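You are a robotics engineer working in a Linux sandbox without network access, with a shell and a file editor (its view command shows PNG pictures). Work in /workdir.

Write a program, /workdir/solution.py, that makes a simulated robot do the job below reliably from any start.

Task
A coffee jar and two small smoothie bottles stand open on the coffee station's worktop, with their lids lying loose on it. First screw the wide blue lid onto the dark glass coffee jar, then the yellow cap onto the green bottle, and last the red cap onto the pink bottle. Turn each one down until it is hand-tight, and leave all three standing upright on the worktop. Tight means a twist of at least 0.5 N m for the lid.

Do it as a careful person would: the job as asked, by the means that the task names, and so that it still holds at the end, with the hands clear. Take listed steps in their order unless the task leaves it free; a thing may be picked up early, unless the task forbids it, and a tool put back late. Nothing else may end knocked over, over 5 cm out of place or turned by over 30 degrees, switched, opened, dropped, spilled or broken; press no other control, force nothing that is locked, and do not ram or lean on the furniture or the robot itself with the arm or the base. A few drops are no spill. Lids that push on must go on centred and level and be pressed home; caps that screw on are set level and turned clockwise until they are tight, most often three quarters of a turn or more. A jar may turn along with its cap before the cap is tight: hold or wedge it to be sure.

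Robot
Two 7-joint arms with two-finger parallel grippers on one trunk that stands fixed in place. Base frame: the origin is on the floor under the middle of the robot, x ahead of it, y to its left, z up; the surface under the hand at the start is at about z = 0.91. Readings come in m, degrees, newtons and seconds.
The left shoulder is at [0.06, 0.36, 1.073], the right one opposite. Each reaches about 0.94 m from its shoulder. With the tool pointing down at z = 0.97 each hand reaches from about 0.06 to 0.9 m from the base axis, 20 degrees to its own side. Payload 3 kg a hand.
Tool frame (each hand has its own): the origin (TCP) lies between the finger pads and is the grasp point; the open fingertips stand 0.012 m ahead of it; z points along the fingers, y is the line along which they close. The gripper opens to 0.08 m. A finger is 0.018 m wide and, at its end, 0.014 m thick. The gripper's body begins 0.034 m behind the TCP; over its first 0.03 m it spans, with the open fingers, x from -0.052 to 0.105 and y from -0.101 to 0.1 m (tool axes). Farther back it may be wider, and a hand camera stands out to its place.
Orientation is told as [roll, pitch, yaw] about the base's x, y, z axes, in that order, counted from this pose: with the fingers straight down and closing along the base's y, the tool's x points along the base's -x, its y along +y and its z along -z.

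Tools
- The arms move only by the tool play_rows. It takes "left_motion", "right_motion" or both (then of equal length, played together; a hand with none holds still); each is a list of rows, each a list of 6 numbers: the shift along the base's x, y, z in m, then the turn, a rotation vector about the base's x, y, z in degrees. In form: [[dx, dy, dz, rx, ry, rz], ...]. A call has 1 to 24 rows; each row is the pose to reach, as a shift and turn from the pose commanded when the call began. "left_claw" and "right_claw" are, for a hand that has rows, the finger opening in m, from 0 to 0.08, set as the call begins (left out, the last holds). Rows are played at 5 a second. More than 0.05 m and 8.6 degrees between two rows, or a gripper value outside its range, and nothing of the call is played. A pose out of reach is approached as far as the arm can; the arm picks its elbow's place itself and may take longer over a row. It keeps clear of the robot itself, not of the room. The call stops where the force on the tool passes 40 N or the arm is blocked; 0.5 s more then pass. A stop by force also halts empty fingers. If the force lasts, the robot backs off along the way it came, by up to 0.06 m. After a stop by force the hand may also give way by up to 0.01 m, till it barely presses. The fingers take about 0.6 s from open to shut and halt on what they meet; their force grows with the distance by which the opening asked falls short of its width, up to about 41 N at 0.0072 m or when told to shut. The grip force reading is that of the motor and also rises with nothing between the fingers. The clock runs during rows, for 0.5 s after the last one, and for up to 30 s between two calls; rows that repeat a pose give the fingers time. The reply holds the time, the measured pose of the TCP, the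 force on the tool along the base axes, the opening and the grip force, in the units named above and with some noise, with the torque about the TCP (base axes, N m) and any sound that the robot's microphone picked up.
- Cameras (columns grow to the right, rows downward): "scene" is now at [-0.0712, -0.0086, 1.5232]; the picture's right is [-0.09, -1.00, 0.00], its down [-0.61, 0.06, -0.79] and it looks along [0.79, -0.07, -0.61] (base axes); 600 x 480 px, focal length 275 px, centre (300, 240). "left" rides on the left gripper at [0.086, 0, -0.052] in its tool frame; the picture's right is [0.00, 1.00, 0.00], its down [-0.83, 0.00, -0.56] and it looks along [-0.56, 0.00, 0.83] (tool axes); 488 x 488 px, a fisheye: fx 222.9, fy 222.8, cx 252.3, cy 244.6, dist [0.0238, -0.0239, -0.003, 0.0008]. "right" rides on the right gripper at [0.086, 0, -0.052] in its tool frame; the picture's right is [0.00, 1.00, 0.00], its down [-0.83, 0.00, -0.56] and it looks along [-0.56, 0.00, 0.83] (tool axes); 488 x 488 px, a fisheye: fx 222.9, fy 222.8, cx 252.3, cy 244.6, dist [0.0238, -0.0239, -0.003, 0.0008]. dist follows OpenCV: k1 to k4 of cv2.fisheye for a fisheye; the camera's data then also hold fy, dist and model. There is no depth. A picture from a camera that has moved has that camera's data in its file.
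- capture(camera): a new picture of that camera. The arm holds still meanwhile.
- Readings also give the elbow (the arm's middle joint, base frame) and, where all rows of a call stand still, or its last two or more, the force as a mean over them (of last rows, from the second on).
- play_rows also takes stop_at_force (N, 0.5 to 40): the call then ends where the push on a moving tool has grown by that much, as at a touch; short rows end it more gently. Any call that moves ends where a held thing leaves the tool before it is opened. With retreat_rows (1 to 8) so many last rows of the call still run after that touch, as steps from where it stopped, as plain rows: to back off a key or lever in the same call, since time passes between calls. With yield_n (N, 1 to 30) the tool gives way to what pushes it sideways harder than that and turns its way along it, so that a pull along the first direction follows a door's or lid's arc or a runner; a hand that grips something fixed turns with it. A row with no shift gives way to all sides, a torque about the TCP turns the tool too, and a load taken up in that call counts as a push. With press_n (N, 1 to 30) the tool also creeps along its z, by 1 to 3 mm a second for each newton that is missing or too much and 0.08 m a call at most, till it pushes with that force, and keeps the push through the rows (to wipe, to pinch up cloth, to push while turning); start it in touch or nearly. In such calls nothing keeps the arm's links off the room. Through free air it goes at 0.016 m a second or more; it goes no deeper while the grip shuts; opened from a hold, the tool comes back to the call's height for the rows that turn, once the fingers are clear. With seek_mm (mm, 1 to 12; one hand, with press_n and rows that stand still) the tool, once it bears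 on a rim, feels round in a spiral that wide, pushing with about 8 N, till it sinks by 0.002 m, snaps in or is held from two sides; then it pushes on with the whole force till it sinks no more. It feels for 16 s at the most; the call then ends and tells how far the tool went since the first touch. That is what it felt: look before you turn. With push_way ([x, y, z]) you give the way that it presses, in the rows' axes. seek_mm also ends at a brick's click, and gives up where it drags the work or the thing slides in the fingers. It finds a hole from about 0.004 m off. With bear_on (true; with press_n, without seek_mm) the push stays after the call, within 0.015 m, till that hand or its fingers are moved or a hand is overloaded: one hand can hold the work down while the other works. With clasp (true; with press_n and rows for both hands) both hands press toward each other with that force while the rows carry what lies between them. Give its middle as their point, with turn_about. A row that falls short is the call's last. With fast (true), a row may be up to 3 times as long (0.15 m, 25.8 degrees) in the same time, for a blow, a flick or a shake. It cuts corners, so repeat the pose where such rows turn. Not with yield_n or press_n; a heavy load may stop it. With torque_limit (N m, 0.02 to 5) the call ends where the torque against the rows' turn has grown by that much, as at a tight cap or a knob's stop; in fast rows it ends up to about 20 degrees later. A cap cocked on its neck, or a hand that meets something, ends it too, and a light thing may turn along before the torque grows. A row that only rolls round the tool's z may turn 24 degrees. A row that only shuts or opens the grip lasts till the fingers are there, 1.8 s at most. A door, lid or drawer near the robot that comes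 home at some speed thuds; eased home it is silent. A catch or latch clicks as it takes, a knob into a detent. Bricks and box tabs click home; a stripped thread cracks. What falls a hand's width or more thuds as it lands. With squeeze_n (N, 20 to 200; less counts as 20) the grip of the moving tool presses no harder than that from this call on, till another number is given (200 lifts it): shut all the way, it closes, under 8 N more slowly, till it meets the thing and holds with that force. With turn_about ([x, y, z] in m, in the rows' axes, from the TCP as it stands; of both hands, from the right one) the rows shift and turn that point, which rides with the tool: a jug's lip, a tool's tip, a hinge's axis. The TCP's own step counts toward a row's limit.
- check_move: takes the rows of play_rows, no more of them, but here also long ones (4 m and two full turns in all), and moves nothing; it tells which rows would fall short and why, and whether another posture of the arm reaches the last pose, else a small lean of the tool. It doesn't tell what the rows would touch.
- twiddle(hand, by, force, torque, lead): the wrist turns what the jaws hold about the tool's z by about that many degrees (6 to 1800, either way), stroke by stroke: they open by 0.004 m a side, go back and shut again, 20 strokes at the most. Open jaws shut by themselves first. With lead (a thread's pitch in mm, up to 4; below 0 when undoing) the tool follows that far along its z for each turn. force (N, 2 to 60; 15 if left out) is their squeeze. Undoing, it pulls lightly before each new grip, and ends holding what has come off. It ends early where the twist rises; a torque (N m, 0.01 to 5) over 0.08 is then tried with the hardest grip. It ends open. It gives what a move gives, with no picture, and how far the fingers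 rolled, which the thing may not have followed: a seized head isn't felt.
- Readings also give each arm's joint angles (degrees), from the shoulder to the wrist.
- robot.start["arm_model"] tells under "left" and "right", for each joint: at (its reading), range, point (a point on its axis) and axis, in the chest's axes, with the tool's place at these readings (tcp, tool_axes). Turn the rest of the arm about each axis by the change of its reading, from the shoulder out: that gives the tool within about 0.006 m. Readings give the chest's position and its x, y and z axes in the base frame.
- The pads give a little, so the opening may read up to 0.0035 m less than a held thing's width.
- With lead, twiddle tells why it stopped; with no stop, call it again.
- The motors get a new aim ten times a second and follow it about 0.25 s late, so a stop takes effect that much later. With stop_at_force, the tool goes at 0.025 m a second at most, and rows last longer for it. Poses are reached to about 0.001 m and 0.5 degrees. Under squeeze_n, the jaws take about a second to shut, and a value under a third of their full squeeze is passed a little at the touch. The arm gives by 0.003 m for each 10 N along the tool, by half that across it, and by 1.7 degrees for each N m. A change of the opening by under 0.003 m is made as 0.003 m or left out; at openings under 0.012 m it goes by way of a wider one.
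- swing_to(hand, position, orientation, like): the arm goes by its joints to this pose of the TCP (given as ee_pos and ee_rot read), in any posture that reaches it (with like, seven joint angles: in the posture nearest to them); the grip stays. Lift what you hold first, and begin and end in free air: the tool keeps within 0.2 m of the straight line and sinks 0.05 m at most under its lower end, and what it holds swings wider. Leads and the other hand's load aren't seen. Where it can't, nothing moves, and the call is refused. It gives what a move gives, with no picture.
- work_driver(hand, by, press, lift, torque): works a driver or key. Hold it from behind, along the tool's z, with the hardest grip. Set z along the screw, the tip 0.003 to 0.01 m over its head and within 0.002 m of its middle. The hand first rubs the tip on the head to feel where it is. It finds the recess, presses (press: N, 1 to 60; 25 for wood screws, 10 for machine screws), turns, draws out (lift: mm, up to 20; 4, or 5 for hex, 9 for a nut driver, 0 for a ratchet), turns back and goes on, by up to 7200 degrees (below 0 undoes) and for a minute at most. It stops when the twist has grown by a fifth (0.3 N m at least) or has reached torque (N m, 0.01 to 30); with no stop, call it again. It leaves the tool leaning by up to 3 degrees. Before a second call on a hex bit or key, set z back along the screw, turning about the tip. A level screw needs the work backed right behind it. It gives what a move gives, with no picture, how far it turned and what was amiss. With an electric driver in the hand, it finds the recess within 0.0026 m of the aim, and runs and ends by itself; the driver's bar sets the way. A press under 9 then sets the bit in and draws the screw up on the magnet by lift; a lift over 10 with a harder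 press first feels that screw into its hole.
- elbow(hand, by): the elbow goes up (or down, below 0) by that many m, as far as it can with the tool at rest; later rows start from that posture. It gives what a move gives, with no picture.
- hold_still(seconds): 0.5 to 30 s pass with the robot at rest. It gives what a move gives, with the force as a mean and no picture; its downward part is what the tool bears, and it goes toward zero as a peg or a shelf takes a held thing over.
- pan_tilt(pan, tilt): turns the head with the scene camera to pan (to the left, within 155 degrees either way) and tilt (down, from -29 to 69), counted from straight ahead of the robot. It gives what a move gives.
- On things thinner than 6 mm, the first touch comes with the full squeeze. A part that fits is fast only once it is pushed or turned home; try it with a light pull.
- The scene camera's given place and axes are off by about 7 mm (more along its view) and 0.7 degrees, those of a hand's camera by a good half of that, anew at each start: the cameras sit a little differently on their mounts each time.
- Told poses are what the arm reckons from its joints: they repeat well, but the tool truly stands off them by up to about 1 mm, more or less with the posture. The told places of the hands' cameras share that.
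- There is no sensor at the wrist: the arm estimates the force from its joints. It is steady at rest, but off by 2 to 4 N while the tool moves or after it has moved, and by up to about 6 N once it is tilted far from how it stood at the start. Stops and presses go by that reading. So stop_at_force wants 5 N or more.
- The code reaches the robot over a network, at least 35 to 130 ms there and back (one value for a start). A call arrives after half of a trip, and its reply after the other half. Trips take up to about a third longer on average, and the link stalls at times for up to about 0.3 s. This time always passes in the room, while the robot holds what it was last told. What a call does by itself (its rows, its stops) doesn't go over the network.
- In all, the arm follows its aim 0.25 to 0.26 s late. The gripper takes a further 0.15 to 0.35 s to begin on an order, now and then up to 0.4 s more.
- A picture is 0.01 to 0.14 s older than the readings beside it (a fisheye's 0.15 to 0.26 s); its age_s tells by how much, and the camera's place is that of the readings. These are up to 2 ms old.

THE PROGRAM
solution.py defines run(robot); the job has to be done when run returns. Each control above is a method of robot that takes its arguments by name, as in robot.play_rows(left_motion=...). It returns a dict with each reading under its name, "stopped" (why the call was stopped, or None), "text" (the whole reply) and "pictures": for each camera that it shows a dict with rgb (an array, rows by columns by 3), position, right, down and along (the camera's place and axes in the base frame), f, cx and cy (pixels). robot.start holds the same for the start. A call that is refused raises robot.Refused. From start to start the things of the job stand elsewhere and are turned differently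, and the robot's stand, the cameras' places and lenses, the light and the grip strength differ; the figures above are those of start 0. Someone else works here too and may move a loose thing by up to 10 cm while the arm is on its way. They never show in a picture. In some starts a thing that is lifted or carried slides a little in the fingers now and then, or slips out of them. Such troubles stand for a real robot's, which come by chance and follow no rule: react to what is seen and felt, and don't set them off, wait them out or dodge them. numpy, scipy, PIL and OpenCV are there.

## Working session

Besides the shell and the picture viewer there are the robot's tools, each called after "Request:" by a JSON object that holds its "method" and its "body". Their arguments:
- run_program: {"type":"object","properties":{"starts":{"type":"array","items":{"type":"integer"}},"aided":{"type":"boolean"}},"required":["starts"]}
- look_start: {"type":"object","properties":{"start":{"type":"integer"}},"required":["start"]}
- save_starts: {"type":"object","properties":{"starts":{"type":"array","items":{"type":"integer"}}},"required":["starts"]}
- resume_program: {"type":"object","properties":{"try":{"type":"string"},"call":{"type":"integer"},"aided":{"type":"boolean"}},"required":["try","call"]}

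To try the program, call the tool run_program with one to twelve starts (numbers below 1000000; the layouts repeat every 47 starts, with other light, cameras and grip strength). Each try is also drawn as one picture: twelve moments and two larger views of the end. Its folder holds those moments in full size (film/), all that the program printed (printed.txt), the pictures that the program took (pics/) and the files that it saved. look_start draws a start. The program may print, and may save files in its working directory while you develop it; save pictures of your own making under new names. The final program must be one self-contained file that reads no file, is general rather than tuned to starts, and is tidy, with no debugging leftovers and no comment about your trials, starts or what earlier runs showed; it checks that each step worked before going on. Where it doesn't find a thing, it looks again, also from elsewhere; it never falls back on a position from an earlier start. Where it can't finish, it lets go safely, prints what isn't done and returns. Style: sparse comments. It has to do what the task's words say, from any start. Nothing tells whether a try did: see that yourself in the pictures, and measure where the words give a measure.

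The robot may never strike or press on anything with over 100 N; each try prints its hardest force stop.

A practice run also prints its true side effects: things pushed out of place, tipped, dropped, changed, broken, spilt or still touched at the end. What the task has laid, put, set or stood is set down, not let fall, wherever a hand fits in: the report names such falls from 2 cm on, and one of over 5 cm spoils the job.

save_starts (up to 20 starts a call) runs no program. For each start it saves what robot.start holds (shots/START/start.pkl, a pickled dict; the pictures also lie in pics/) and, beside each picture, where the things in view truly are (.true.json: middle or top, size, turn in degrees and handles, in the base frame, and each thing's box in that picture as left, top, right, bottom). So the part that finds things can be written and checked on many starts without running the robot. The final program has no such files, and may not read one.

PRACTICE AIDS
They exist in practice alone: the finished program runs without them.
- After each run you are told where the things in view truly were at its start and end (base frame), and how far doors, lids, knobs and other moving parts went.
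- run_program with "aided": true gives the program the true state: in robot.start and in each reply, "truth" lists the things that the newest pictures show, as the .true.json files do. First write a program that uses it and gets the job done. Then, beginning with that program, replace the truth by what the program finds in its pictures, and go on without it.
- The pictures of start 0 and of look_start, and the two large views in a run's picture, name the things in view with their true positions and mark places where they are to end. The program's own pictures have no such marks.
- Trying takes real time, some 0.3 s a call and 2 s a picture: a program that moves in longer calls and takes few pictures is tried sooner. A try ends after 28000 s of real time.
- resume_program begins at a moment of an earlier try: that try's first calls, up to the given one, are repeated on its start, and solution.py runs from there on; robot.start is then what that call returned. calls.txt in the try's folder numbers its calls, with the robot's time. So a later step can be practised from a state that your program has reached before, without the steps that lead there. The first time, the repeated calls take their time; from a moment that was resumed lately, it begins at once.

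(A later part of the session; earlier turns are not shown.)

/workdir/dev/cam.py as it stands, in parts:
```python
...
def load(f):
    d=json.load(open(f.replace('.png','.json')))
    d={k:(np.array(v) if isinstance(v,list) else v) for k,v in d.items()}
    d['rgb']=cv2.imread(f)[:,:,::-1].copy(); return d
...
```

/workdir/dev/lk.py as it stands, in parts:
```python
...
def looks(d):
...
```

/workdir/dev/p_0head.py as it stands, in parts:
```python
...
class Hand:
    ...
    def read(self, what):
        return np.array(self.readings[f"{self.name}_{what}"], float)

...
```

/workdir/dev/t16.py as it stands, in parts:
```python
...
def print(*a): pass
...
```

Request:
{"method": "run_program", "body": {"starts": [0,2,4,7,9,12,14,16,10,13], "aided": true}}

```text
start 0: the program ran to its end; ended at 1153 s after 1077 calls; force stops 0; side effects: none; picture: runs/049_start0/film.png
truly, at the start (base frame, m): coffee jar middle [0.717, -0.237, 0.991], turned -89.0 degrees; smoothie bottle middle [0.553, 0.037, 0.984], turned 180.0 degrees; smoothie bottle middle [0.656, 0.107, 0.984], turned 156.0 degrees; lid middle [0.58, 0.1, 0.917], turned 90.0 degrees; pod coffee brewer lid middle [0.866, 0.245, 1.156], turned to -0.0 degrees (shut 0.0, open 100.0); lid middle [0.59, -0.22, 0.923], turned 90.0 degrees; slice of bread middle [0.625, 0.311, 0.923]; side plate middle [0.625, 0.31, 0.92], turned 90.0 degrees; sugar bowl lid middle [0.785, 0.025, 0.986], turned 90.0 degrees; kettle lid middle [0.937, -0.115, 1.125], turned to -0.0 degrees (shut 0.0, open 82.0); sugar bowl middle [0.785, 0.025, 0.942], turned 90.0 degrees; kettle switch middle [0.84, -0.167, 0.948], turned to 0.0 degrees (shut 0.0, open 14.0); lid middle [0.58, -0.09, 0.917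], turned 90.0 degrees; pod coffee brewer brew button middle [0.966, 0.205, 1.147], slid to -0.0 (shut 0.0, open 0.003); coffee pod middle [0.64, 0.43, 0.928], turned -90.0 degrees; kettle middle [0.936, -0.143, 1.024], turned -90.0 degrees
truly, at the end (base frame, m): coffee jar middle [0.579, -0.009, 0.991], turned -87.0 degrees; smoothie bottle middle [0.716, 0.007, 0.984], turned -180.0 degrees; smoothie bottle middle [0.656, 0.107, 0.984], turned 156.0 degrees; lid middle [0.579, -0.009, 1.063], turned -144.0 degrees; lid middle [0.58, -0.09, 0.917], turned 90.0 degrees; lid middle [0.58, 0.1, 0.917], turned 90.0 degrees; sugar bowl lid middle [0.785, 0.025, 0.986], turned 90.0 degrees; sugar bowl middle [0.785, 0.025, 0.942], turned 90.0 degrees; kettle switch middle [0.84, -0.167, 0.948], turned to 0.0 degrees (shut 0.0, open 14.0); slice of bread middle [0.625, 0.311, 0.923]; side plate middle [0.625, 0.31, 0.92], turned 90.0 degrees; coffee pod middle [0.62, 0.49, 0.928], turned -90.0 degrees; coffee pod middle [0.64, 0.43, 0.928], turned -90.0 degrees; kettle middle [0.936, -0.143, 1.024], turned -90.0 degrees; pod coffee brewer lid middle [0.866, 0.245, 1.156], turned to -0.0 degrees (shut 0.0, open 100.0); kettle base middle [0.936, -0.112, 0.921], turned -90.0 degrees
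truly, parts that move: pod coffee brewer lid turns from 0 (shut) to 100 (open) degrees: -0 at the start, -0 to -0 on the way, -0 at the end; kettle lid turns from 0 (shut) to 82 (open) degrees: -0 at the start, -0 to -0 on the way, -0 at the end; kettle switch turns from 0 (shut) to 14 (open) degrees: 0 at the start, 0 to 0 on the way, 0 at the end; pod coffee brewer brew button slides from 0 (shut) to 3 (open) mm: -0 at the start, -0 to -0 on the way, -0 at the end; pod coffee brewer power button slides from 0 (shut) to 3 (open) mm: -0 at the start, -0 to -0 on the way, -0 at the end; toaster browning dial turns from 0 (shut) to 250 (open) degrees: 100 at the start, 100 to 100 on the way, 100 at the end; toaster lever slides from 0 (shut) to 76 (open) mm: -0 at the start, -0 to -0 on the way, -0 at the end; toaster cancel button slides from 0 (shut) to 2 (open) mm: -0 at the start, -0 to -0 on the way, -0 at the end

start 2: the program ran to its end; ended at 464 s after 289 calls; force stops 0; side effects: none; picture: runs/049_start2/film.png
truly, at the start (base frame, m): coffee jar middle [0.815, -0.285, 0.991], turned 12.0 degrees; smoothie bottle middle [0.718, -0.205, 0.984], turned 11.0 degrees; smoothie bottle middle [0.771, 0.105, 0.984], turned -179.0 degrees; lid middle [0.63, 0.05, 0.917], turned 90.0 degrees; pod coffee brewer lid middle [0.916, 0.195, 1.156], turned to -0.0 degrees (shut 0.0, open 100.0); slice of bread middle [0.676, 0.26, 0.923]; side plate middle [0.675, 0.26, 0.92], turned 90.0 degrees; sugar bowl lid middle [0.835, -0.025, 0.986], turned 90.0 degrees; lid middle [0.64, -0.27, 0.923], turned 90.0 degrees; coffee pod middle [0.69, 0.38, 0.928], turned -90.0 degrees; lid middle [0.63, -0.14, 0.917], turned 90.0 degrees; sugar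 bowl middle [0.835, -0.025, 0.942], turned 90.0 degrees; pod coffee brewer brew button middle [1.016, 0.155, 1.147], slid to -0.0 (shut 0.0, open 0.003); coffee pod middle [0.67, 0.44, 0.928], turned -90.0 degrees; pod coffee brewer power button middle [1.016, 0.235, 1.147], slid to -0.0 (shut 0.0, open 0.003)
truly, at the end (base frame, m): coffee jar middle [0.628, -0.064, 0.991], turned 15.0 degrees; smoothie bottle middle [0.718, -0.205, 0.984], turned 11.0 degrees; smoothie bottle middle [0.771, 0.105, 0.984], turned -179.0 degrees; lid middle [0.643, -0.33, 0.943], turned -6.0 degrees; lid middle [0.63, -0.14, 0.917], turned 90.0 degrees; kettle switch middle [0.889, -0.217, 0.948], turned to 0.0 degrees (shut 0.0, open 14.0); kettle lid middle [0.987, -0.165, 1.125], turned to -0.0 degrees (shut 0.0, open 82.0); coffee pod middle [0.67, 0.44, 0.928], turned -90.0 degrees; coffee pod middle [0.69, 0.38, 0.928], turned -90.0 degrees; sugar bowl lid middle [0.835, -0.025, 0.986], turned 90.0 degrees; kettle middle [0.986, -0.193, 1.024], turned -90.0 degrees; sugar bowl middle [0.835, -0.025, 0.942], turned 90.0 degrees; slice of bread middle [0.676, 0.26, 0.923]; side plate middle [0.675, 0.26, 0.92], turned 90.0 degrees
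truly, parts that move: pod coffee brewer lid turns from 0 (shut) to 100 (open) degrees: -0 at the start, -0 to -0 on the way, -0 at the end; pod coffee brewer brew button slides from 0 (shut) to 3 (open) mm: -0 at the start, -0 to -0 on the way, -0 at the end; pod coffee brewer power button slides from 0 (shut) to 3 (open) mm: -0 at the start, -0 to -0 on the way, -0 at the end; toaster browning dial turns from 0 (shut) to 250 (open) degrees: 100 at the start, 100 to 100 on the way, 100 at the end; toaster lever slides from 0 (shut) to 76 (open) mm: -0 at the start, -0 to -0 on the way, -0 at the end; toaster cancel button slides from 0 (shut) to 2 (open) mm: -0 at the start, -0 to -0 on the way, -0 at the end; kettle lid turns from 0 (shut) to 82 (open) degrees: -0 at the start, -0 to -0 on the way, -0 at the end; kettle switch turns from 0 (shut) to 14 (open) degrees: 0 at the start, 0 to 0 on the way, 0 at the end
Looking again: the right hand was stopped: stopped in row 8 (right hand): the held thing left the tool; the commanded pose is now the measured one
Looking again: the blue lid is not where it was
Looking again: the fingers did not get down round the blue lid
Looking again: the blue lid is not where it was
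CRASH ValueError('not enough values to unpack (expected 2, got 0)') [('run', 1354), ('_run', 1375)]

start 4: the program ran to its end; ended at 1157 s after 1075 calls; force stops 0; side effects: none; picture: runs/049_start4/film.png
truly, at the start (base frame, m): coffee jar middle [0.749, -0.292, 0.991], turned -143.0 degrees; smoothie bottle middle [0.68, -0.047, 0.984], turned -118.0 degrees; smoothie bottle middle [0.799, 0.071, 0.984], turned 67.0 degrees; lid middle [0.64, -0.27, 0.923], turned 90.0 degrees; lid middle [0.63, -0.14, 0.917], turned 90.0 degrees; pod coffee brewer lid middle [0.916, 0.195, 1.156], turned to -0.0 degrees (shut 0.0, open 100.0); lid middle [0.63, 0.05, 0.917], turned 90.0 degrees; slice of bread middle [0.676, 0.261, 0.923]; side plate middle [0.675, 0.26, 0.92], turned 90.0 degrees
truly, at the end (base frame, m): coffee jar middle [0.623, -0.06, 0.991], turned -140.0 degrees; smoothie bottle middle [0.79, 0.185, 0.984], turned -118.0 degrees; smoothie bottle middle [0.799, 0.071, 0.984], turned 67.0 degrees; lid middle [0.623, -0.06, 1.063], turned -148.0 degrees; lid middle [0.63, -0.14, 0.917], turned 90.0 degrees; lid middle [0.63, 0.05, 0.917], turned 90.0 degrees; sugar bowl lid middle [0.835, -0.025, 0.986], turned 90.0 degrees; sugar bowl middle [0.835, -0.025, 0.942], turned 90.0 degrees; slice of bread middle [0.676, 0.261, 0.923]; side plate middle [0.675, 0.26, 0.92], turned 90.0 degrees; coffee pod middle [0.67, 0.44, 0.928], turned -90.0 degrees; kettle middle [0.986, -0.193, 1.024], turned -90.0 degrees; pod coffee brewer lid middle [0.916, 0.195, 1.156], turned to -0.0 degrees (shut 0.0, open 100.0); coffee pod middle [0.69, 0.38, 0.928], turned -90.0 degrees; top coffee station drawer middle [0.812, 0.18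, 0.787], slid to 0.0 (shut 0.0, open 0.475); brewer water tank middle [1.039, 0.068, 1.007], turned 90.0 degrees
truly, parts that move: pod coffee brewer lid turns from 0 (shut) to 100 (open) degrees: -0 at the start, -0 to -0 on the way, -0 at the end; toaster browning dial turns from 0 (shut) to 250 (open) degrees: 100 at the start, 100 to 100 on the way, 100 at the end; toaster lever slides from 0 (shut) to 76 (open) mm: -0 at the start, -0 to -0 on the way, -0 at the end; pod coffee brewer power button slides from 0 (shut) to 3 (open) mm: -0 at the start, -0 to -0 on the way, -0 at the end; pod coffee brewer brew button slides from 0 (shut) to 3 (open) mm: -0 at the start, -0 to -0 on the way, -0 at the end; toaster cancel button slides from 0 (shut) to 2 (open) mm: -0 at the start, -0 to -0 on the way, -0 at the end; kettle lid turns from 0 (shut) to 82 (open) degrees: -0 at the start, -0 to -0 on the way, -0 at the end; kettle switch turns from 0 (shut) to 14 (open) degrees: 0 at the start, 0 to 0 on the way, 0 at the end

start 7: the program ran to its end; ended at 744 s after 634 calls; force stops 2, the hardest at 41 N; side effects: none; picture: runs/049_start7/film.png
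truly, at the start (base frame, m): coffee jar middle [0.792, -0.131, 0.991], turned -79.0 degrees; smoothie bottle middle [0.715, -0.034, 0.984], turned 156.0 degrees; smoothie bottle middle [0.737, 0.103, 0.984], turned 2.0 degrees; lid middle [0.64, -0.17, 0.923], turned 90.0 degrees; lid middle [0.63, 0.15, 0.917], turned 90.0 degrees; lid middle [0.63, -0.04, 0.917], turned 90.0 degrees; pod coffee brewer lid middle [0.915, 0.295, 1.156], turned to -0.0 degrees (shut 0.0, open 100.0); slice of bread middle [0.675, 0.361, 0.923]; side plate middle [0.675, 0.36, 0.92], turned 90.0 degrees; sugar bowl lid middle [0.835, 0.075, 0.986], turned 90.0 degrees; sugar bowl middle [0.835, 0.075, 0.942], turned 90.0 degrees
truly, at the end (base frame, m): coffee jar middle [0.632, 0.027, 0.991], turned -79.0 degrees; smoothie bottle middle [0.773, 0.038, 0.984], turned 155.0 degrees; smoothie bottle middle [0.737, 0.103, 0.984], turned 2.0 degrees; lid middle [0.632, 0.027, 1.063], turned -150.0 degrees; lid middle [0.63, -0.04, 0.917], turned 90.0 degrees; lid middle [0.63, 0.15, 0.917], turned 90.0 degrees; sugar bowl lid middle [0.835, 0.075, 0.986], turned 90.0 degrees; kettle switch middle [0.889, -0.117, 0.948], turned to 0.0 degrees (shut 0.0, open 14.0); slice of bread middle [0.675, 0.361, 0.923]; side plate middle [0.675, 0.36, 0.92], turned 90.0 degrees; kettle middle [0.986, -0.093, 1.024], turned -90.0 degrees; kettle base middle [0.986, -0.062, 0.921], turned -90.0 degrees; pod coffee brewer lid middle [0.915, 0.295, 1.156], turned to -0.0 degrees (shut 0.0, open 100.0); coffee pod middle [0.67, 0.54, 0.928], turned -90.0 degrees; coffee pod middle [0.69, 0.48, 0.928], turned -90.0 degrees; top coffee station drawer middle [0.812, 0.28, 0.787], slid to 0.0 (shut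 0.0, open 0.475)
truly, parts that move: pod coffee brewer lid turns from 0 (shut) to 100 (open) degrees: -0 at the start, -0 to -0 on the way, -0 at the end; toaster browning dial turns from 0 (shut) to 250 (open) degrees: 100 at the start, 100 to 100 on the way, 100 at the end; pod coffee brewer power button slides from 0 (shut) to 3 (open) mm: -0 at the start, -0 to -0 on the way, -0 at the end; pod coffee brewer brew button slides from 0 (shut) to 3 (open) mm: -0 at the start, -0 to -0 on the way, -0 at the end; toaster lever slides from 0 (shut) to 76 (open) mm: -0 at the start, -0 to -0 on the way, -0 at the end; toaster cancel button slides from 0 (shut) to 2 (open) mm: -0 at the start, -0 to -0 on the way, -0 at the end; kettle lid turns from 0 (shut) to 82 (open) degrees: -0 at the start, -0 to -0 on the way, -0 at the end; kettle switch turns from 0 (shut) to 14 (open) degrees: 0 at the start, 0 to 0 on the way, 0 at the end

start 9: the program ran to its end; ended at 1156 s after 1051 calls; force stops 0; side effects: none; picture: runs/049_start9/film.png
truly, at the start (base frame, m): coffee jar middle [0.793, -0.112, 0.991], turned 91.0 degrees; smoothie bottle middle [0.664, 0.034, 0.984], turned -14.0 degrees; smoothie bottle middle [0.749, 0.178, 0.984], turned -15.0 degrees; pod coffee brewer lid middle [0.866, 0.245, 1.156], turned to -0.0 degrees (shut 0.0, open 100.0); slice of bread middle [0.625, 0.311, 0.923]; side plate middle [0.625, 0.31, 0.92], turned 90.0 degrees; coffee pod middle [0.64, 0.43, 0.928], turned -90.0 degrees; pod coffee brewer power button middle [0.966, 0.285, 1.147], slid to -0.0 (shut 0.0, open 0.003); pod coffee brewer brew button middle [0.966, 0.205, 1.147], slid to -0.0 (shut 0.0, open 0.003); lid middle [0.58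, 0.1, 0.917], turned 90.0 degrees; lid middle [0.59, -0.22, 0.923], turned 90.0 degrees; toaster browning dial middle [0.807, 0.42, 0.948], turned to 100.0 degrees (shut 0.0, open 250.0); coffee pod middle [0.62, 0.49, 0.928], turned -90.0 degrees; sugar bowl lid middle [0.785, 0.025, 0.986], turned 90.0 degrees; pod coffee brewer middle [0.928, 0.188, 1.027], turned -90.0 degrees; toaster lever middle [0.917, 0.45, 1.036], slid to -0.0 (shut 0.0, open 0.076)
truly, at the end (base frame, m): coffee jar middle [0.574, -0.015, 0.991], turned 78.0 degrees; smoothie bottle middle [0.664, 0.034, 0.984], turned -14.0 degrees; smoothie bottle middle [0.749, 0.178, 0.984], turned -15.0 degrees; lid middle [0.574, -0.015, 1.063], turned -161.0 degrees; lid middle [0.58, -0.09, 0.917], turned 90.0 degrees; lid middle [0.58, 0.1, 0.917], turned 90.0 degrees; kettle switch middle [0.84, -0.167, 0.948], turned to 0.0 degrees (shut 0.0, open 14.0); slice of bread middle [0.625, 0.311, 0.923]; side plate middle [0.625, 0.31, 0.92], turned 90.0 degrees; coffee pod middle [0.62, 0.49, 0.928], turned -90.0 degrees; coffee pod middle [0.64, 0.43, 0.928], turned -90.0 degrees; kettle middle [0.936, -0.143, 1.024], turned -90.0 degrees; pod coffee brewer lid middle [0.866, 0.245, 1.156], turned to -0.0 degrees (shut 0.0, open 100.0); kettle base middle [0.936, -0.112, 0.921], turned -90.0 degrees; top coffee station drawer middle [0.762, 0.23, 0.787], slid to 0.0 (shut 0.0, open 0.475); brewer water tank middle [0.989, 0.118, 1.007], turned 90.0 degrees
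truly, parts that move: pod coffee brewer lid turns from 0 (shut) to 100 (open) degrees: -0 at the start, -0 to -0 on the way, -0 at the end; pod coffee brewer power button slides from 0 (shut) to 3 (open) mm: -0 at the start, -0 to -0 on the way, -0 at the end; pod coffee brewer brew button slides from 0 (shut) to 3 (open) mm: -0 at the start, -0 to -0 on the way, -0 at the end; toaster browning dial turns from 0 (shut) to 250 (open) degrees: 100 at the start, 100 to 100 on the way, 100 at the end; toaster lever slides from 0 (shut) to 76 (open) mm: -0 at the start, -0 to -0 on the way, -0 at the end; toaster cancel button slides from 0 (shut) to 2 (open) mm: -0 at the start, -0 to -0 on the way, -0 at the end; kettle lid turns from 0 (shut) to 82 (open) degrees: -0 at the start, -0 to -0 on the way, -0 at the end; kettle switch turns from 0 (shut) to 14 (open) degrees: 0 at the start, 0 to 0 on the way, 0 at the end

start 12: the program ran to its end; ended at 1154 s after 1111 calls; force stops 0; side effects: none; picture: runs/049_start12/film.png
truly, at the start (base frame, m): coffee jar middle [0.765, -0.123, 0.991], turned 104.0 degrees; smoothie bottle middle [0.648, 0.075, 0.984], turned -110.0 degrees; smoothie bottle middle [0.723, 0.202, 0.984], turned -27.0 degrees; lid middle [0.64, -0.17, 0.923], turned 90.0 degrees; lid middle [0.63, -0.04, 0.917], turned 90.0 degrees; lid middle [0.63, 0.15, 0.917], turned 90.0 degrees; slice of bread middle [0.676, 0.36, 0.923]; side plate middle [0.675, 0.36, 0.92], turned 90.0 degrees; pod coffee brewer lid middle [0.916, 0.295, 1.156], turned to -0.0 degrees (shut 0.0, open 100.0)
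truly, at the end (base frame, m): coffee jar middle [0.619, 0.035, 0.991], turned 101.0 degrees; smoothie bottle middle [0.749, 0.084, 0.984], turned -109.0 degrees; smoothie bottle middle [0.723, 0.202, 0.984], turned -27.0 degrees; lid middle [0.619, 0.035, 1.063], turned -154.0 degrees; lid middle [0.63, -0.04, 0.917], turned 90.0 degrees; lid middle [0.63, 0.15, 0.917], turned 90.0 degrees; sugar bowl lid middle [0.835, 0.075, 0.986], turned 90.0 degrees; slice of bread middle [0.676, 0.36, 0.923]; side plate middle [0.675, 0.36, 0.92], turned 90.0 degrees; kettle middle [0.986, -0.093, 1.024], turned -90.0 degrees; coffee pod middle [0.67, 0.54, 0.928], turned -90.0 degrees; coffee pod middle [0.69, 0.48, 0.928], turned -90.0 degrees; pod coffee brewer lid middle [0.916, 0.295, 1.156], turned to -0.0 degrees (shut 0.0, open 100.0); kettle base middle [0.986, -0.062, 0.921], turned -90.0 degrees; top coffee station drawer middle [0.813, 0.279, 0.787], slid to 0.0 (shut 0.0, open 0.475); brewer water tank middle [1.039, 0.168, 1.007], turned 90.0 degrees
truly, parts that move: pod coffee brewer lid turns from 0 (shut) to 100 (open) degrees: -0 at the start, -0 to -0 on the way, -0 at the end; toaster browning dial turns from 0 (shut) to 250 (open) degrees: 100 at the start, 100 to 100 on the way, 100 at the end; pod coffee brewer power button slides from 0 (shut) to 3 (open) mm: -0 at the start, -0 to -0 on the way, -0 at the end; pod coffee brewer brew button slides from 0 (shut) to 3 (open) mm: -0 at the start, -0 to -0 on the way, -0 at the end; toaster lever slides from 0 (shut) to 76 (open) mm: -0 at the start, -0 to -0 on the way, -0 at the end; toaster cancel button slides from 0 (shut) to 2 (open) mm: -0 at the start, -0 to -0 on the way, -0 at the end; kettle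 lid turns from 0 (shut) to 82 (open) degrees: -0 at the start, -0 to -0 on the way, -0 at the end; kettle switch turns from 0 (shut) to 14 (open) degrees: 0 at the start, 0 to 0 on the way, 0 at the end

start 14: the program ran to its end; ended at 1155 s after 1084 calls; force stops 0; side effects: none; picture: runs/049_start14/film.png
truly, at the start (base frame, m): coffee jar middle [0.808, -0.305, 0.991], turned 38.0 degrees; smoothie bottle middle [0.712, -0.022, 0.984], turned -11.0 degrees; smoothie bottle middle [0.841, 0.077, 0.984], turned -41.0 degrees; lid middle [0.69, -0.27, 0.923], turned 90.0 degrees; lid middle [0.68, -0.14, 0.917], turned 90.0 degrees; lid middle [0.68, 0.05, 0.917], turned 90.0 degrees
truly, at the end (base frame, m): coffee jar middle [0.675, -0.068, 0.991], turned 43.0 degrees; smoothie bottle middle [0.771, 0.136, 0.984], turned -11.0 degrees; smoothie bottle middle [0.841, 0.077, 0.984], turned -41.0 degrees; lid middle [0.675, -0.068, 1.063], turned -146.0 degrees; lid middle [0.68, -0.14, 0.917], turned 90.0 degrees; lid middle [0.68, 0.05, 0.917], turned 90.0 degrees; sugar bowl lid middle [0.885, -0.025, 0.986], turned 90.0 degrees; sugar bowl middle [0.885, -0.025, 0.942], turned 90.0 degrees; kettle switch middle [0.939, -0.217, 0.948], turned to 0.0 degrees (shut 0.0, open 14.0); slice of bread middle [0.726, 0.26, 0.923]; side plate middle [0.725, 0.26, 0.92], turned 90.0 degrees; kettle middle [1.036, -0.193, 1.024], turned -90.0 degrees; pod coffee brewer lid middle [0.966, 0.195, 1.156], turned to -0.0 degrees (shut 0.0, open 100.0); kettle base middle [1.036, -0.162, 0.921], turned -90.0 degrees; top coffee station drawer middle [0.863, 0.179, 0.787], slid to 0.0 (shut 0.0, open 0.475); coffee pod middle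 [0.72, 0.44, 0.928], turned -90.0 degrees
truly, parts that move: pod coffee brewer lid turns from 0 (shut) to 100 (open) degrees: -0 at the start, -0 to -0 on the way, -0 at the end; toaster browning dial turns from 0 (shut) to 250 (open) degrees: 100 at the start, 100 to 100 on the way, 100 at the end; toaster lever slides from 0 (shut) to 76 (open) mm: -0 at the start, -0 to -0 on the way, -0 at the end; toaster cancel button slides from 0 (shut) to 2 (open) mm: -0 at the start, -0 to -0 on the way, -0 at the end; pod coffee brewer power button slides from 0 (shut) to 3 (open) mm: -0 at the start, -0 to -0 on the way, -0 at the end; pod coffee brewer brew button slides from 0 (shut) to 3 (open) mm: -0 at the start, -0 to -0 on the way, -0 at the end; kettle lid turns from 0 (shut) to 82 (open) degrees: -0 at the start, -0 to -0 on the way, -0 at the end; kettle switch turns from 0 (shut) to 14 (open) degrees: 0 at the start, 0 to 0 on the way, 0 at the end

start 16: the program ran to its end; ended at 615 s after 533 calls; force stops 1, the hardest at 43 N; side effects: coffee jar/cap is still touched; picture: runs/049_start16/film.png
truly, at the start (base frame, m): coffee jar middle [0.765, -0.177, 0.991], turned 163.0 degrees; smoothie bottle middle [0.702, -0.001, 0.984], turned -168.0 degrees; smoothie bottle middle [0.727, 0.107, 0.984], turned -24.0 degrees; lid middle [0.64, -0.27, 0.923], turned 90.0 degrees; lid middle [0.63, -0.14, 0.917], turned 90.0 degrees; lid middle [0.63, 0.05, 0.917], turned 90.0 degrees; slice of bread middle [0.676, 0.26, 0.923]; side plate middle [0.675, 0.26, 0.92], turned 90.0 degrees
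truly, at the end (base frame, m): coffee jar middle [0.615, -0.064, 0.993], turned 163.0 degrees; smoothie bottle middle [0.702, -0.001, 0.984], turned -168.0 degrees; smoothie bottle middle [0.727, 0.107, 0.984], turned -24.0 degrees; lid middle [0.614, -0.066, 1.065], turned -146.0 degrees; lid middle [0.63, -0.14, 0.917], turned 90.0 degrees; lid middle [0.63, 0.05, 0.917], turned 90.0 degrees; sugar bowl lid middle [0.835, -0.025, 0.986], turned 90.0 degrees; sugar bowl middle [0.835, -0.025, 0.942], turned 90.0 degrees; slice of bread middle [0.676, 0.26, 0.923]; side plate middle [0.675, 0.26, 0.92], turned 90.0 degrees; coffee pod middle [0.67, 0.44, 0.928], turned -90.0 degrees; kettle middle [0.986, -0.193, 1.024], turned -90.0 degrees; pod coffee brewer lid middle [0.916, 0.195, 1.156], turned to -0.0 degrees (shut 0.0, open 100.0); coffee pod middle [0.69, 0.38, 0.928], turned -90.0 degrees; top coffee station drawer middle [0.813, 0.179, 0.787], slid to 0.0 (shut 0.0, open 0.475); brewer water tank middle [1.039, 0.068, 1.007], turned 90.0 degrees
truly, parts that move: pod coffee brewer lid turns from 0 (shut) to 100 (open) degrees: -0 at the start, -0 to -0 on the way, -0 at the end; toaster browning dial turns from 0 (shut) to 250 (open) degrees: 100 at the start, 100 to 100 on the way, 100 at the end; toaster lever slides from 0 (shut) to 76 (open) mm: -0 at the start, -0 to -0 on the way, -0 at the end; pod coffee brewer power button slides from 0 (shut) to 3 (open) mm: -0 at the start, -0 to -0 on the way, -0 at the end; pod coffee brewer brew button slides from 0 (shut) to 3 (open) mm: -0 at the start, -0 to -0 on the way, -0 at the end; toaster cancel button slides from 0 (shut) to 2 (open) mm: -0 at the start, -0 to -0 on the way, -0 at the end; kettle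 lid turns from 0 (shut) to 82 (open) degrees: -0 at the start, -0 to -0 on the way, -0 at the end; kettle switch turns from 0 (shut) to 14 (open) degrees: 0 at the start, 0 to 0 on the way, 0 at the end

start 10: the program ran to its end; ended at 772 s after 674 calls; force stops 0; side effects: smoothie bottle/cap is still touched; picture: runs/049_start10/film.png
truly, at the start (base frame, m): coffee jar middle [0.804, -0.107, 0.991], turned 94.0 degrees; smoothie bottle middle [0.785, 0.05, 0.984], turned -55.0 degrees; smoothie bottle middle [0.834, 0.162, 0.984], turned 16.0 degrees; lid middle [0.69, -0.22, 0.923], turned 90.0 degrees; pod coffee brewer lid middle [0.966, 0.245, 1.156], turned to -0.0 degrees (shut 0.0, open 100.0); slice of bread middle [0.725, 0.311, 0.923]; lid middle [0.68, 0.1, 0.917], turned 90.0 degrees; side plate middle [0.725, 0.31, 0.92], turned 90.0 degrees; lid middle [0.68, -0.09, 0.917], turned 90.0 degrees; coffee pod middle [0.74, 0.43, 0.928], turned -90.0 degrees; coffee pod middle [0.72, 0.49, 0.928], turned -90.0 degrees
truly, at the end (base frame, m): coffee jar middle [0.804, -0.107, 0.991], turned 94.0 degrees; smoothie bottle middle [0.785, 0.05, 0.984], turned -55.0 degrees; smoothie bottle middle [0.678, 0.199, 0.985], turned 14.0 degrees; lid middle [0.679, 0.196, 1.055], turned 164.0 degrees; slice of bread middle [0.725, 0.311, 0.923]; side plate middle [0.725, 0.31, 0.92], turned 90.0 degrees; coffee pod middle [0.74, 0.43, 0.928], turned -90.0 degrees; sugar bowl lid middle [0.885, 0.025, 0.986], turned 90.0 degrees; sugar bowl middle [0.885, 0.025, 0.942], turned 90.0 degrees; coffee pod middle [0.72, 0.49, 0.928], turned -90.0 degrees; pod coffee brewer lid middle [0.966, 0.245, 1.156], turned to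 -0.0 degrees (shut 0.0, open 100.0); top coffee station drawer middle [0.862, 0.23, 0.787], slid to 0.0 (shut 0.0, open 0.475); lid middle [0.68, -0.09, 0.917], turned 90.0 degrees; toaster browning dial middle [0.907, 0.42, 0.948], turned to 100.0 degrees (shut 0.0, open 250.0); pod coffee brewer middle [1.028, 0.188, 1.027], turned -90.0 degrees; brewer water tank middle [1.089, 0.118, 1.007], turned 90.0 degrees
truly, parts that move: pod coffee brewer lid turns from 0 (shut) to 100 (open) degrees: -0 at the start, -0 to -0 on the way, -0 at the end; toaster browning dial turns from 0 (shut) to 250 (open) degrees: 100 at the start, 100 to 100 on the way, 100 at the end; pod coffee brewer power button slides from 0 (shut) to 3 (open) mm: -0 at the start, -0 to -0 on the way, -0 at the end; toaster lever slides from 0 (shut) to 76 (open) mm: -0 at the start, -0 to -0 on the way, -0 at the end; toaster cancel button slides from 0 (shut) to 2 (open) mm: -0 at the start, -0 to -0 on the way, -0 at the end; pod coffee brewer brew button slides from 0 (shut) to 3 (open) mm: -0 at the start, -0 to -0 on the way, -0 at the end; kettle lid turns from 0 (shut) to 82 (open) degrees: -0 at the start, -0 to -0 on the way, -0 at the end; kettle switch turns from 0 (shut) to 14 (open) degrees: 0 at the start, 0 to 0 on the way, 0 at the end

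start 13: the program ran to its end; ended at 1155 s after 1048 calls; force stops 0; side effects: none; picture: runs/049_start13/film.png
truly, at the start (base frame, m): coffee jar middle [0.741, -0.086, 0.991], turned 162.0 degrees; smoothie bottle middle [0.669, 0.02, 0.984], turned -20.0 degrees; smoothie bottle middle [0.71, 0.159, 0.984], turned -36.0 degrees; lid middle [0.64, -0.22, 0.923], turned 90.0 degrees; lid middle [0.63, -0.09, 0.917], turned 90.0 degrees; lid middle [0.63, 0.1, 0.917], turned 90.0 degrees; slice of bread middle [0.675, 0.311, 0.923]; side plate middle [0.675, 0.31, 0.92], turned 90.0 degrees; kettle lid middle [0.987, -0.115, 1.125], turned to -0.0 degrees (shut 0.0, open 82.0); kettle switch middle [0.89, -0.167, 0.948], turned to 0.0 degrees (shut 0.0, open 14.0); pod coffee brewer lid middle [0.916, 0.245, 1.156], turned to -0.0 degrees (shut 0.0, open 100.0); sugar bowl lid middle [0.835, 0.025, 0.986], turned 90.0 degrees; coffee pod middle [0.69, 0.43, 0.928], turned -90.0 degrees
truly, at the end (base frame, m): coffee jar middle [0.741, -0.086, 0.991], turned 162.0 degrees; smoothie bottle middle [0.774, 0.136, 0.984], turned -19.0 degrees; smoothie bottle middle [0.623, -0.03, 0.984], turned -45.0 degrees; lid middle [0.623, -0.03, 1.054], turned -115.0 degrees; lid middle [0.63, -0.09, 0.917], turned 90.0 degrees; lid middle [0.64, -0.22, 0.923], turned 90.0 degrees; sugar bowl lid middle [0.835, 0.025, 0.986], turned 90.0 degrees; sugar bowl middle [0.835, 0.025, 0.942], turned 90.0 degrees; slice of bread middle [0.675, 0.311, 0.923]; side plate middle [0.675, 0.31, 0.92], turned 90.0 degrees; kettle lid middle [0.987, -0.115, 1.125], turned to -0.0 degrees (shut 0.0, open 82.0); kettle middle [0.986, -0.143, 1.024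], turned -90.0 degrees; kettle base middle [0.986, -0.112, 0.921], turned -90.0 degrees; pod coffee brewer lid middle [0.916, 0.245, 1.156], turned to -0.0 degrees (shut 0.0, open 100.0); top coffee station drawer middle [0.812, 0.23, 0.787], slid to 0.0 (shut 0.0, open 0.475); brewer water tank middle [1.039, 0.118, 1.007], turned 90.0 degrees
truly, parts that move: kettle lid turns from 0 (shut) to 82 (open) degrees: -0 at the start, -0 to -0 on the way, -0 at the end; kettle switch turns from 0 (shut) to 14 (open) degrees: 0 at the start, 0 to 0 on the way, 0 at the end; pod coffee brewer lid turns from 0 (shut) to 100 (open) degrees: -0 at the start, -0 to -0 on the way, -0 at the end; toaster browning dial turns from 0 (shut) to 250 (open) degrees: 100 at the start, 100 to 100 on the way, 100 at the end; pod coffee brewer power button slides from 0 (shut) to 3 (open) mm: -0 at the start, -0 to -0 on the way, -0 at the end; toaster lever slides from 0 (shut) to 76 (open) mm: -0 at the start, -0 to -0 on the way, -0 at the end; pod coffee brewer brew button slides from 0 (shut) to 3 (open) mm: -0 at the start, -0 to -0 on the way, -0 at the end; toaster cancel button slides from 0 (shut) to 2 (open) mm: -0 at the start, -0 to -0 on the way, -0 at the end
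```

```bash
cd /workdir; cat > dev/top2.py <<'E'
import re,sys,glob,collections
c=collections.defaultdict(lambda:[0,0]); cure=collections.defaultdict(lambda:[0,0]); felt=collections.Counter(); ph=collections.defaultdict(lambda:[0,0])
for d in sorted(glob.glob(f'runs/{sys.argv[1]}_start*')):
    for l in open(d+'/log.txt'):
        w=l.split()
        if l.startswith('TOP'):
            s=int(w[15]); k=(w[1],w[7],round(float(w[5])/1.5)*1.5); c[k][0]+=s; c[k][1]+=1; felt[s,w[17]]+=1; k=(w[1],int(w[11])//3*3); ph[k][0]+=s; ph[k][1]+=1
            if s: print('\n',d[8:],' '.join(w[1:14]),w[17],end=' | ')
        if l.startswith('CURE'): cure[w[2]][0]+=w[3]=='freed'; cure[w[2]][1]+=1; print(w[2]+('+' if w[3]=='freed' else ''),end=' ')
print()
for a in ('jar','bot'):
    for q in ('22','200'): print(a,q,[(k[2],*v) for k,v in sorted(c.items()) if k[:2]==(a,q)])
print(dict(cure),felt); print(sorted(ph.items()))
E
python dev/top2.py 049; grep -v "second" runs/049_start2/log.txt | sed -n '8,40p' | cut -c1-200
```

```text
 _start10 bot depth 7.0 real 7.7 sq 200 N 40 ph 29 w 39.7 True | twist uphard twist uphard downhard downlight hard twist 
 _start14 jar depth 7.0 real 7.5 sq 200 N 44 ph 18 w 65.0 False | twist uphard+ 
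 _start16 jar depth 8.5 real 8.3 sq 22 N 21 ph 17 w 64.3 True | downhard hard downhard twist uphard hard downlight downhard 
 _start7 jar depth 8.5 real 7.9 sq 200 N 34 ph 28 w 64.7 True | downlight downlight downlight downlight twist hard downhard downlight 
jar 22 [(1.5, 0, 5), (3.0, 0, 60), (4.5, 0, 48), (6.0, 0, 29), (7.5, 0, 61), (9.0, 1, 84), (10.5, 0, 44), (12.0, 0, 69), (13.5, 0, 5)]
jar 200 [(1.5, 0, 3), (3.0, 0, 50), (4.5, 0, 39), (6.0, 0, 40), (7.5, 2, 69), (9.0, 0, 52), (10.5, 0, 39), (12.0, 0, 53), (13.5, 0, 7)]
bot 22 [(1.5, 0, 19), (3.0, 0, 21), (4.5, 0, 23), (6.0, 0, 12), (7.5, 0, 18)]
bot 200 [(1.5, 0, 10), (3.0, 0, 32), (4.5, 0, 25), (6.0, 0, 9), (7.5, 1, 13)]
{'twist': [0, 6], 'uphard': [1, 4], 'downhard': [0, 5], 'downlight': [0, 7], 'hard': [0, 4]} Counter({(0, 'None'): 799, (0, 'False'): 136, (1, 'True'): 3, (1, 'False'): 1})
[(('bot', 0), [0, 22]), (('bot', 3), [0, 22]), (('bot', 6), [0, 15]), (('bot', 9), [0, 21]), (('bot', 12), [0, 18]), (('bot', 15), [0, 20]), (('bot', 18), [0, 16]), (('bot', 21), [0, 9]), (('bot', 24), [0, 20]), (('bot', 27), [1, 19]), (('jar', 0), [0, 65]), (('jar', 3), [0, 82]), (('jar', 6), [0, 78]), (('jar', 9), [0, 77]), (('jar', 12), [0, 84]), (('jar', 15), [1, 69]), (('jar', 18), [1, 73]), (('jar', 21), [0, 77]), (('jar', 24), [0, 73]), (('jar', 27), [1, 79])]
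     eyes 15 blu [639.6 -269.9] sight [0.4 0.8] 1.0 0.06 0.01 
     eyes 16 blu [640 -269.1] sight [-0.4 -0.4] 0.97 0.01 0.05 
 169 r blu took p[639.4 -269.4 928.5] F[1.2 -2 0.8] w65.2/21 l[0.6 0.4 -5.5] y90 t0
   STOP right 172 [640 -266 1119] stopped in row 8 (right hand): the held thing left the tool; the commanded pose is now the measured one [0.1 -1.1 -0.8]
Looking again: the right hand was stopped: stopped in row 8 (right hand): the held thing left the tool; the commanded pose is now the measured one
   plan coffee jar 144 None
     eyes 27 cof [628.5 -64.4] sight [-1.1 1.5] 0.32 0.04 0.0 
 264 r cof pinpoint [627.8 -64] p[627.2 -65.2 1119.3] F[-1.1 -1.3 -1.2] w79.6/0 c[0.8 1.2 -128.3] y15 t0
     eyes 31 blu [648.7 -336.8] sight [7.1 -6.4] 0.64 0.24 0.04 
     eyes 32 blu [648.7 -336.8] sight [5.9 -5.2] 0.63 0.35 0.09 
Looking again: the blue lid is not where it was
   plan coffee jar 200 None
     eyes 43 cof [628 -63.1] sight [0 -0.4] 0.33 0.04 0.0 
 355 r cof pinpoint [627.6 -63.9] p[628.1 -64.2 1118.4] F[-1.5 -0.9 0.5] w79.6/0 c[-0.1 0.2 -127.4] y15 t0
     eyes 47 blu [649 -339] sight [12.4 12] 0.55 0.45 0.06 
     eyes 48 blu [649 -339] sight [38 -20.7] 0.93 0.0 0.05 
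Looking again: the fingers did not get down round the blue lid
   plan coffee jar 122 None
     eyes 59 cof [628.5 -64.2] sight [0 0.4] 0.34 0.05 0.0 
 453 r cof pinpoint [628.1 -64.2] p[627.6 -64.7 1119.7] F[-1.1 -1.8 1] w79.6/0 c[0.4 0.7 -128.7] y15 t0
     eyes 63 blu [642.6 -338] sight [1.9 -1.2] 0.66 0.26 0.11 
     eyes 64 blu [642.6 -338] sight [2.2 -2.2] 0.64 0.34 0.09 
Looking again: the blue lid is not where it was
Traceback (most recent call last):
  File "solution.py", line 1354, in run
    _run(robot)
    ~~~~^^^^^^^
  File "solution.py", line 1375, in _run
    u, h = hands
    ^^^^
ValueError: not enough values to unpack (expected 2, got 0)
```

```bash
cd /workdir
cat > dev/drops.py <<'E'
import re,sys,glob,pickle,numpy as np,os
for d in sorted(glob.glob('runs/0*_start*')):
    if not os.path.exists(d+'/looks.pkl') or not os.path.exists(d+'/log.txt'): continue
    L=open(d+'/log.txt').read().splitlines(); ev=[]; took=None
    for l in L:
        if ' took p' in l: took=l
        m=re.search(r'STOP (\w+) (\d+) \[(.*?)\].*\((\w+) hand\): the held thing left',l)
        if m and m[1]==m[4] and took: ev.append((int(m[2]),np.array(m[3].split(),float),took))
    if not ev: continue
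    V=[]
    with open(d+'/looks.pkl','rb') as f:
        while True:
            try: v=pickle.load(f); V.append((v['rd']['t'],v['truth']))
            except EOFError: break
    for t,p,took in ev:
        def lids(a,b):
            o={}
            for tt,T in V:
                if a<tt<b:
                    for x in T or []:
                        if x['name']=='lid': o[tuple(np.round(x['centre'],2))]=x
            return o
        w=took.split(); t0=int(w[0]); p0=np.array(re.search(r' p\[(.*?)\]',took)[1].split(),float)
        bef=lids(0,t); aft=lids(t,t+75)
        new=[(np.round(np.array(x['centre'])*1000).tolist(),x['tilt']) for k,x in aft.items() if k not in bef]
        print(d[5:],w[2],'took',p0[:2].round(),'dt',t-t0,'stop',p,'->',new)
E
python dev/drops.py
```

```text
027_start0 yel took [580. -89.] dt 2 stop [ 581.  -89. 1065.] -> [([562.0, -99.0, 917.0], 180)]
027_start2 blu took [ 640. -269.] dt 3 stop [ 633. -184. 1119.] -> [([639.0, -228.0, 923.0], 0)]
027_start2 blu took [ 638. -227.] dt 2 stop [ 638. -227. 1058.] -> [([631.0, -223.0, 923.0], 0)]
027_start7 blu took [ 641. -169.] dt 3 stop [ 636.  -83. 1119.] -> [([634.0, -98.0, 923.0], 0)]
037_start16 red took [630.  51.] dt 1 stop [ 630.   51. 1032.] -> [([639.0, 38.0, 917.0], 0)]
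037_start24 red took [580. 100.] dt 841 stop [ 570.  -26. 1057.] -> []
040_start32 red took [631. 100.] dt 3 stop [ 631.   83. 1119.] -> [([648.0, 126.0, 917.0], 180)]
040_start32 red took [650. 126.] dt 41 stop [ 623.  124. 1119.] -> [([634.0, 137.0, 917.0], 0)]
040_start35 blu took [ 641. -270.] dt 2 stop [ 640. -270. 1058.] -> [([645.0, -263.0, 923.0], 0)]
040_start35 blu took [ 644. -262.] dt 2 stop [ 644. -259. 1119.] -> [([708.0, -170.0, 923.0], 0)]
040_start40 red took [582.  49.] dt 2 stop [ 581.   49. 1056.] -> [([559.0, 78.0, 917.0], 0)]
044_start39 blu took [ 690. -218.] dt 3 stop [ 684. -109. 1119.] -> [([686.0, -142.0, 923.0], 0)]
044_start43 red took [629. 102.] dt 5 stop [ 642.  -10. 1120.] -> [([589.0, 43.0, 917.0], 180)]
044_start44 yel took [628. -89.] dt 3 stop [ 626.   22. 1120.] -> [([652.0, -30.0, 917.0], 0)]
049_start2 blu took [ 639. -269.] dt 3 stop [ 640. -266. 1119.] -> [([652.0, -331.0, 943.0], 90)]
```

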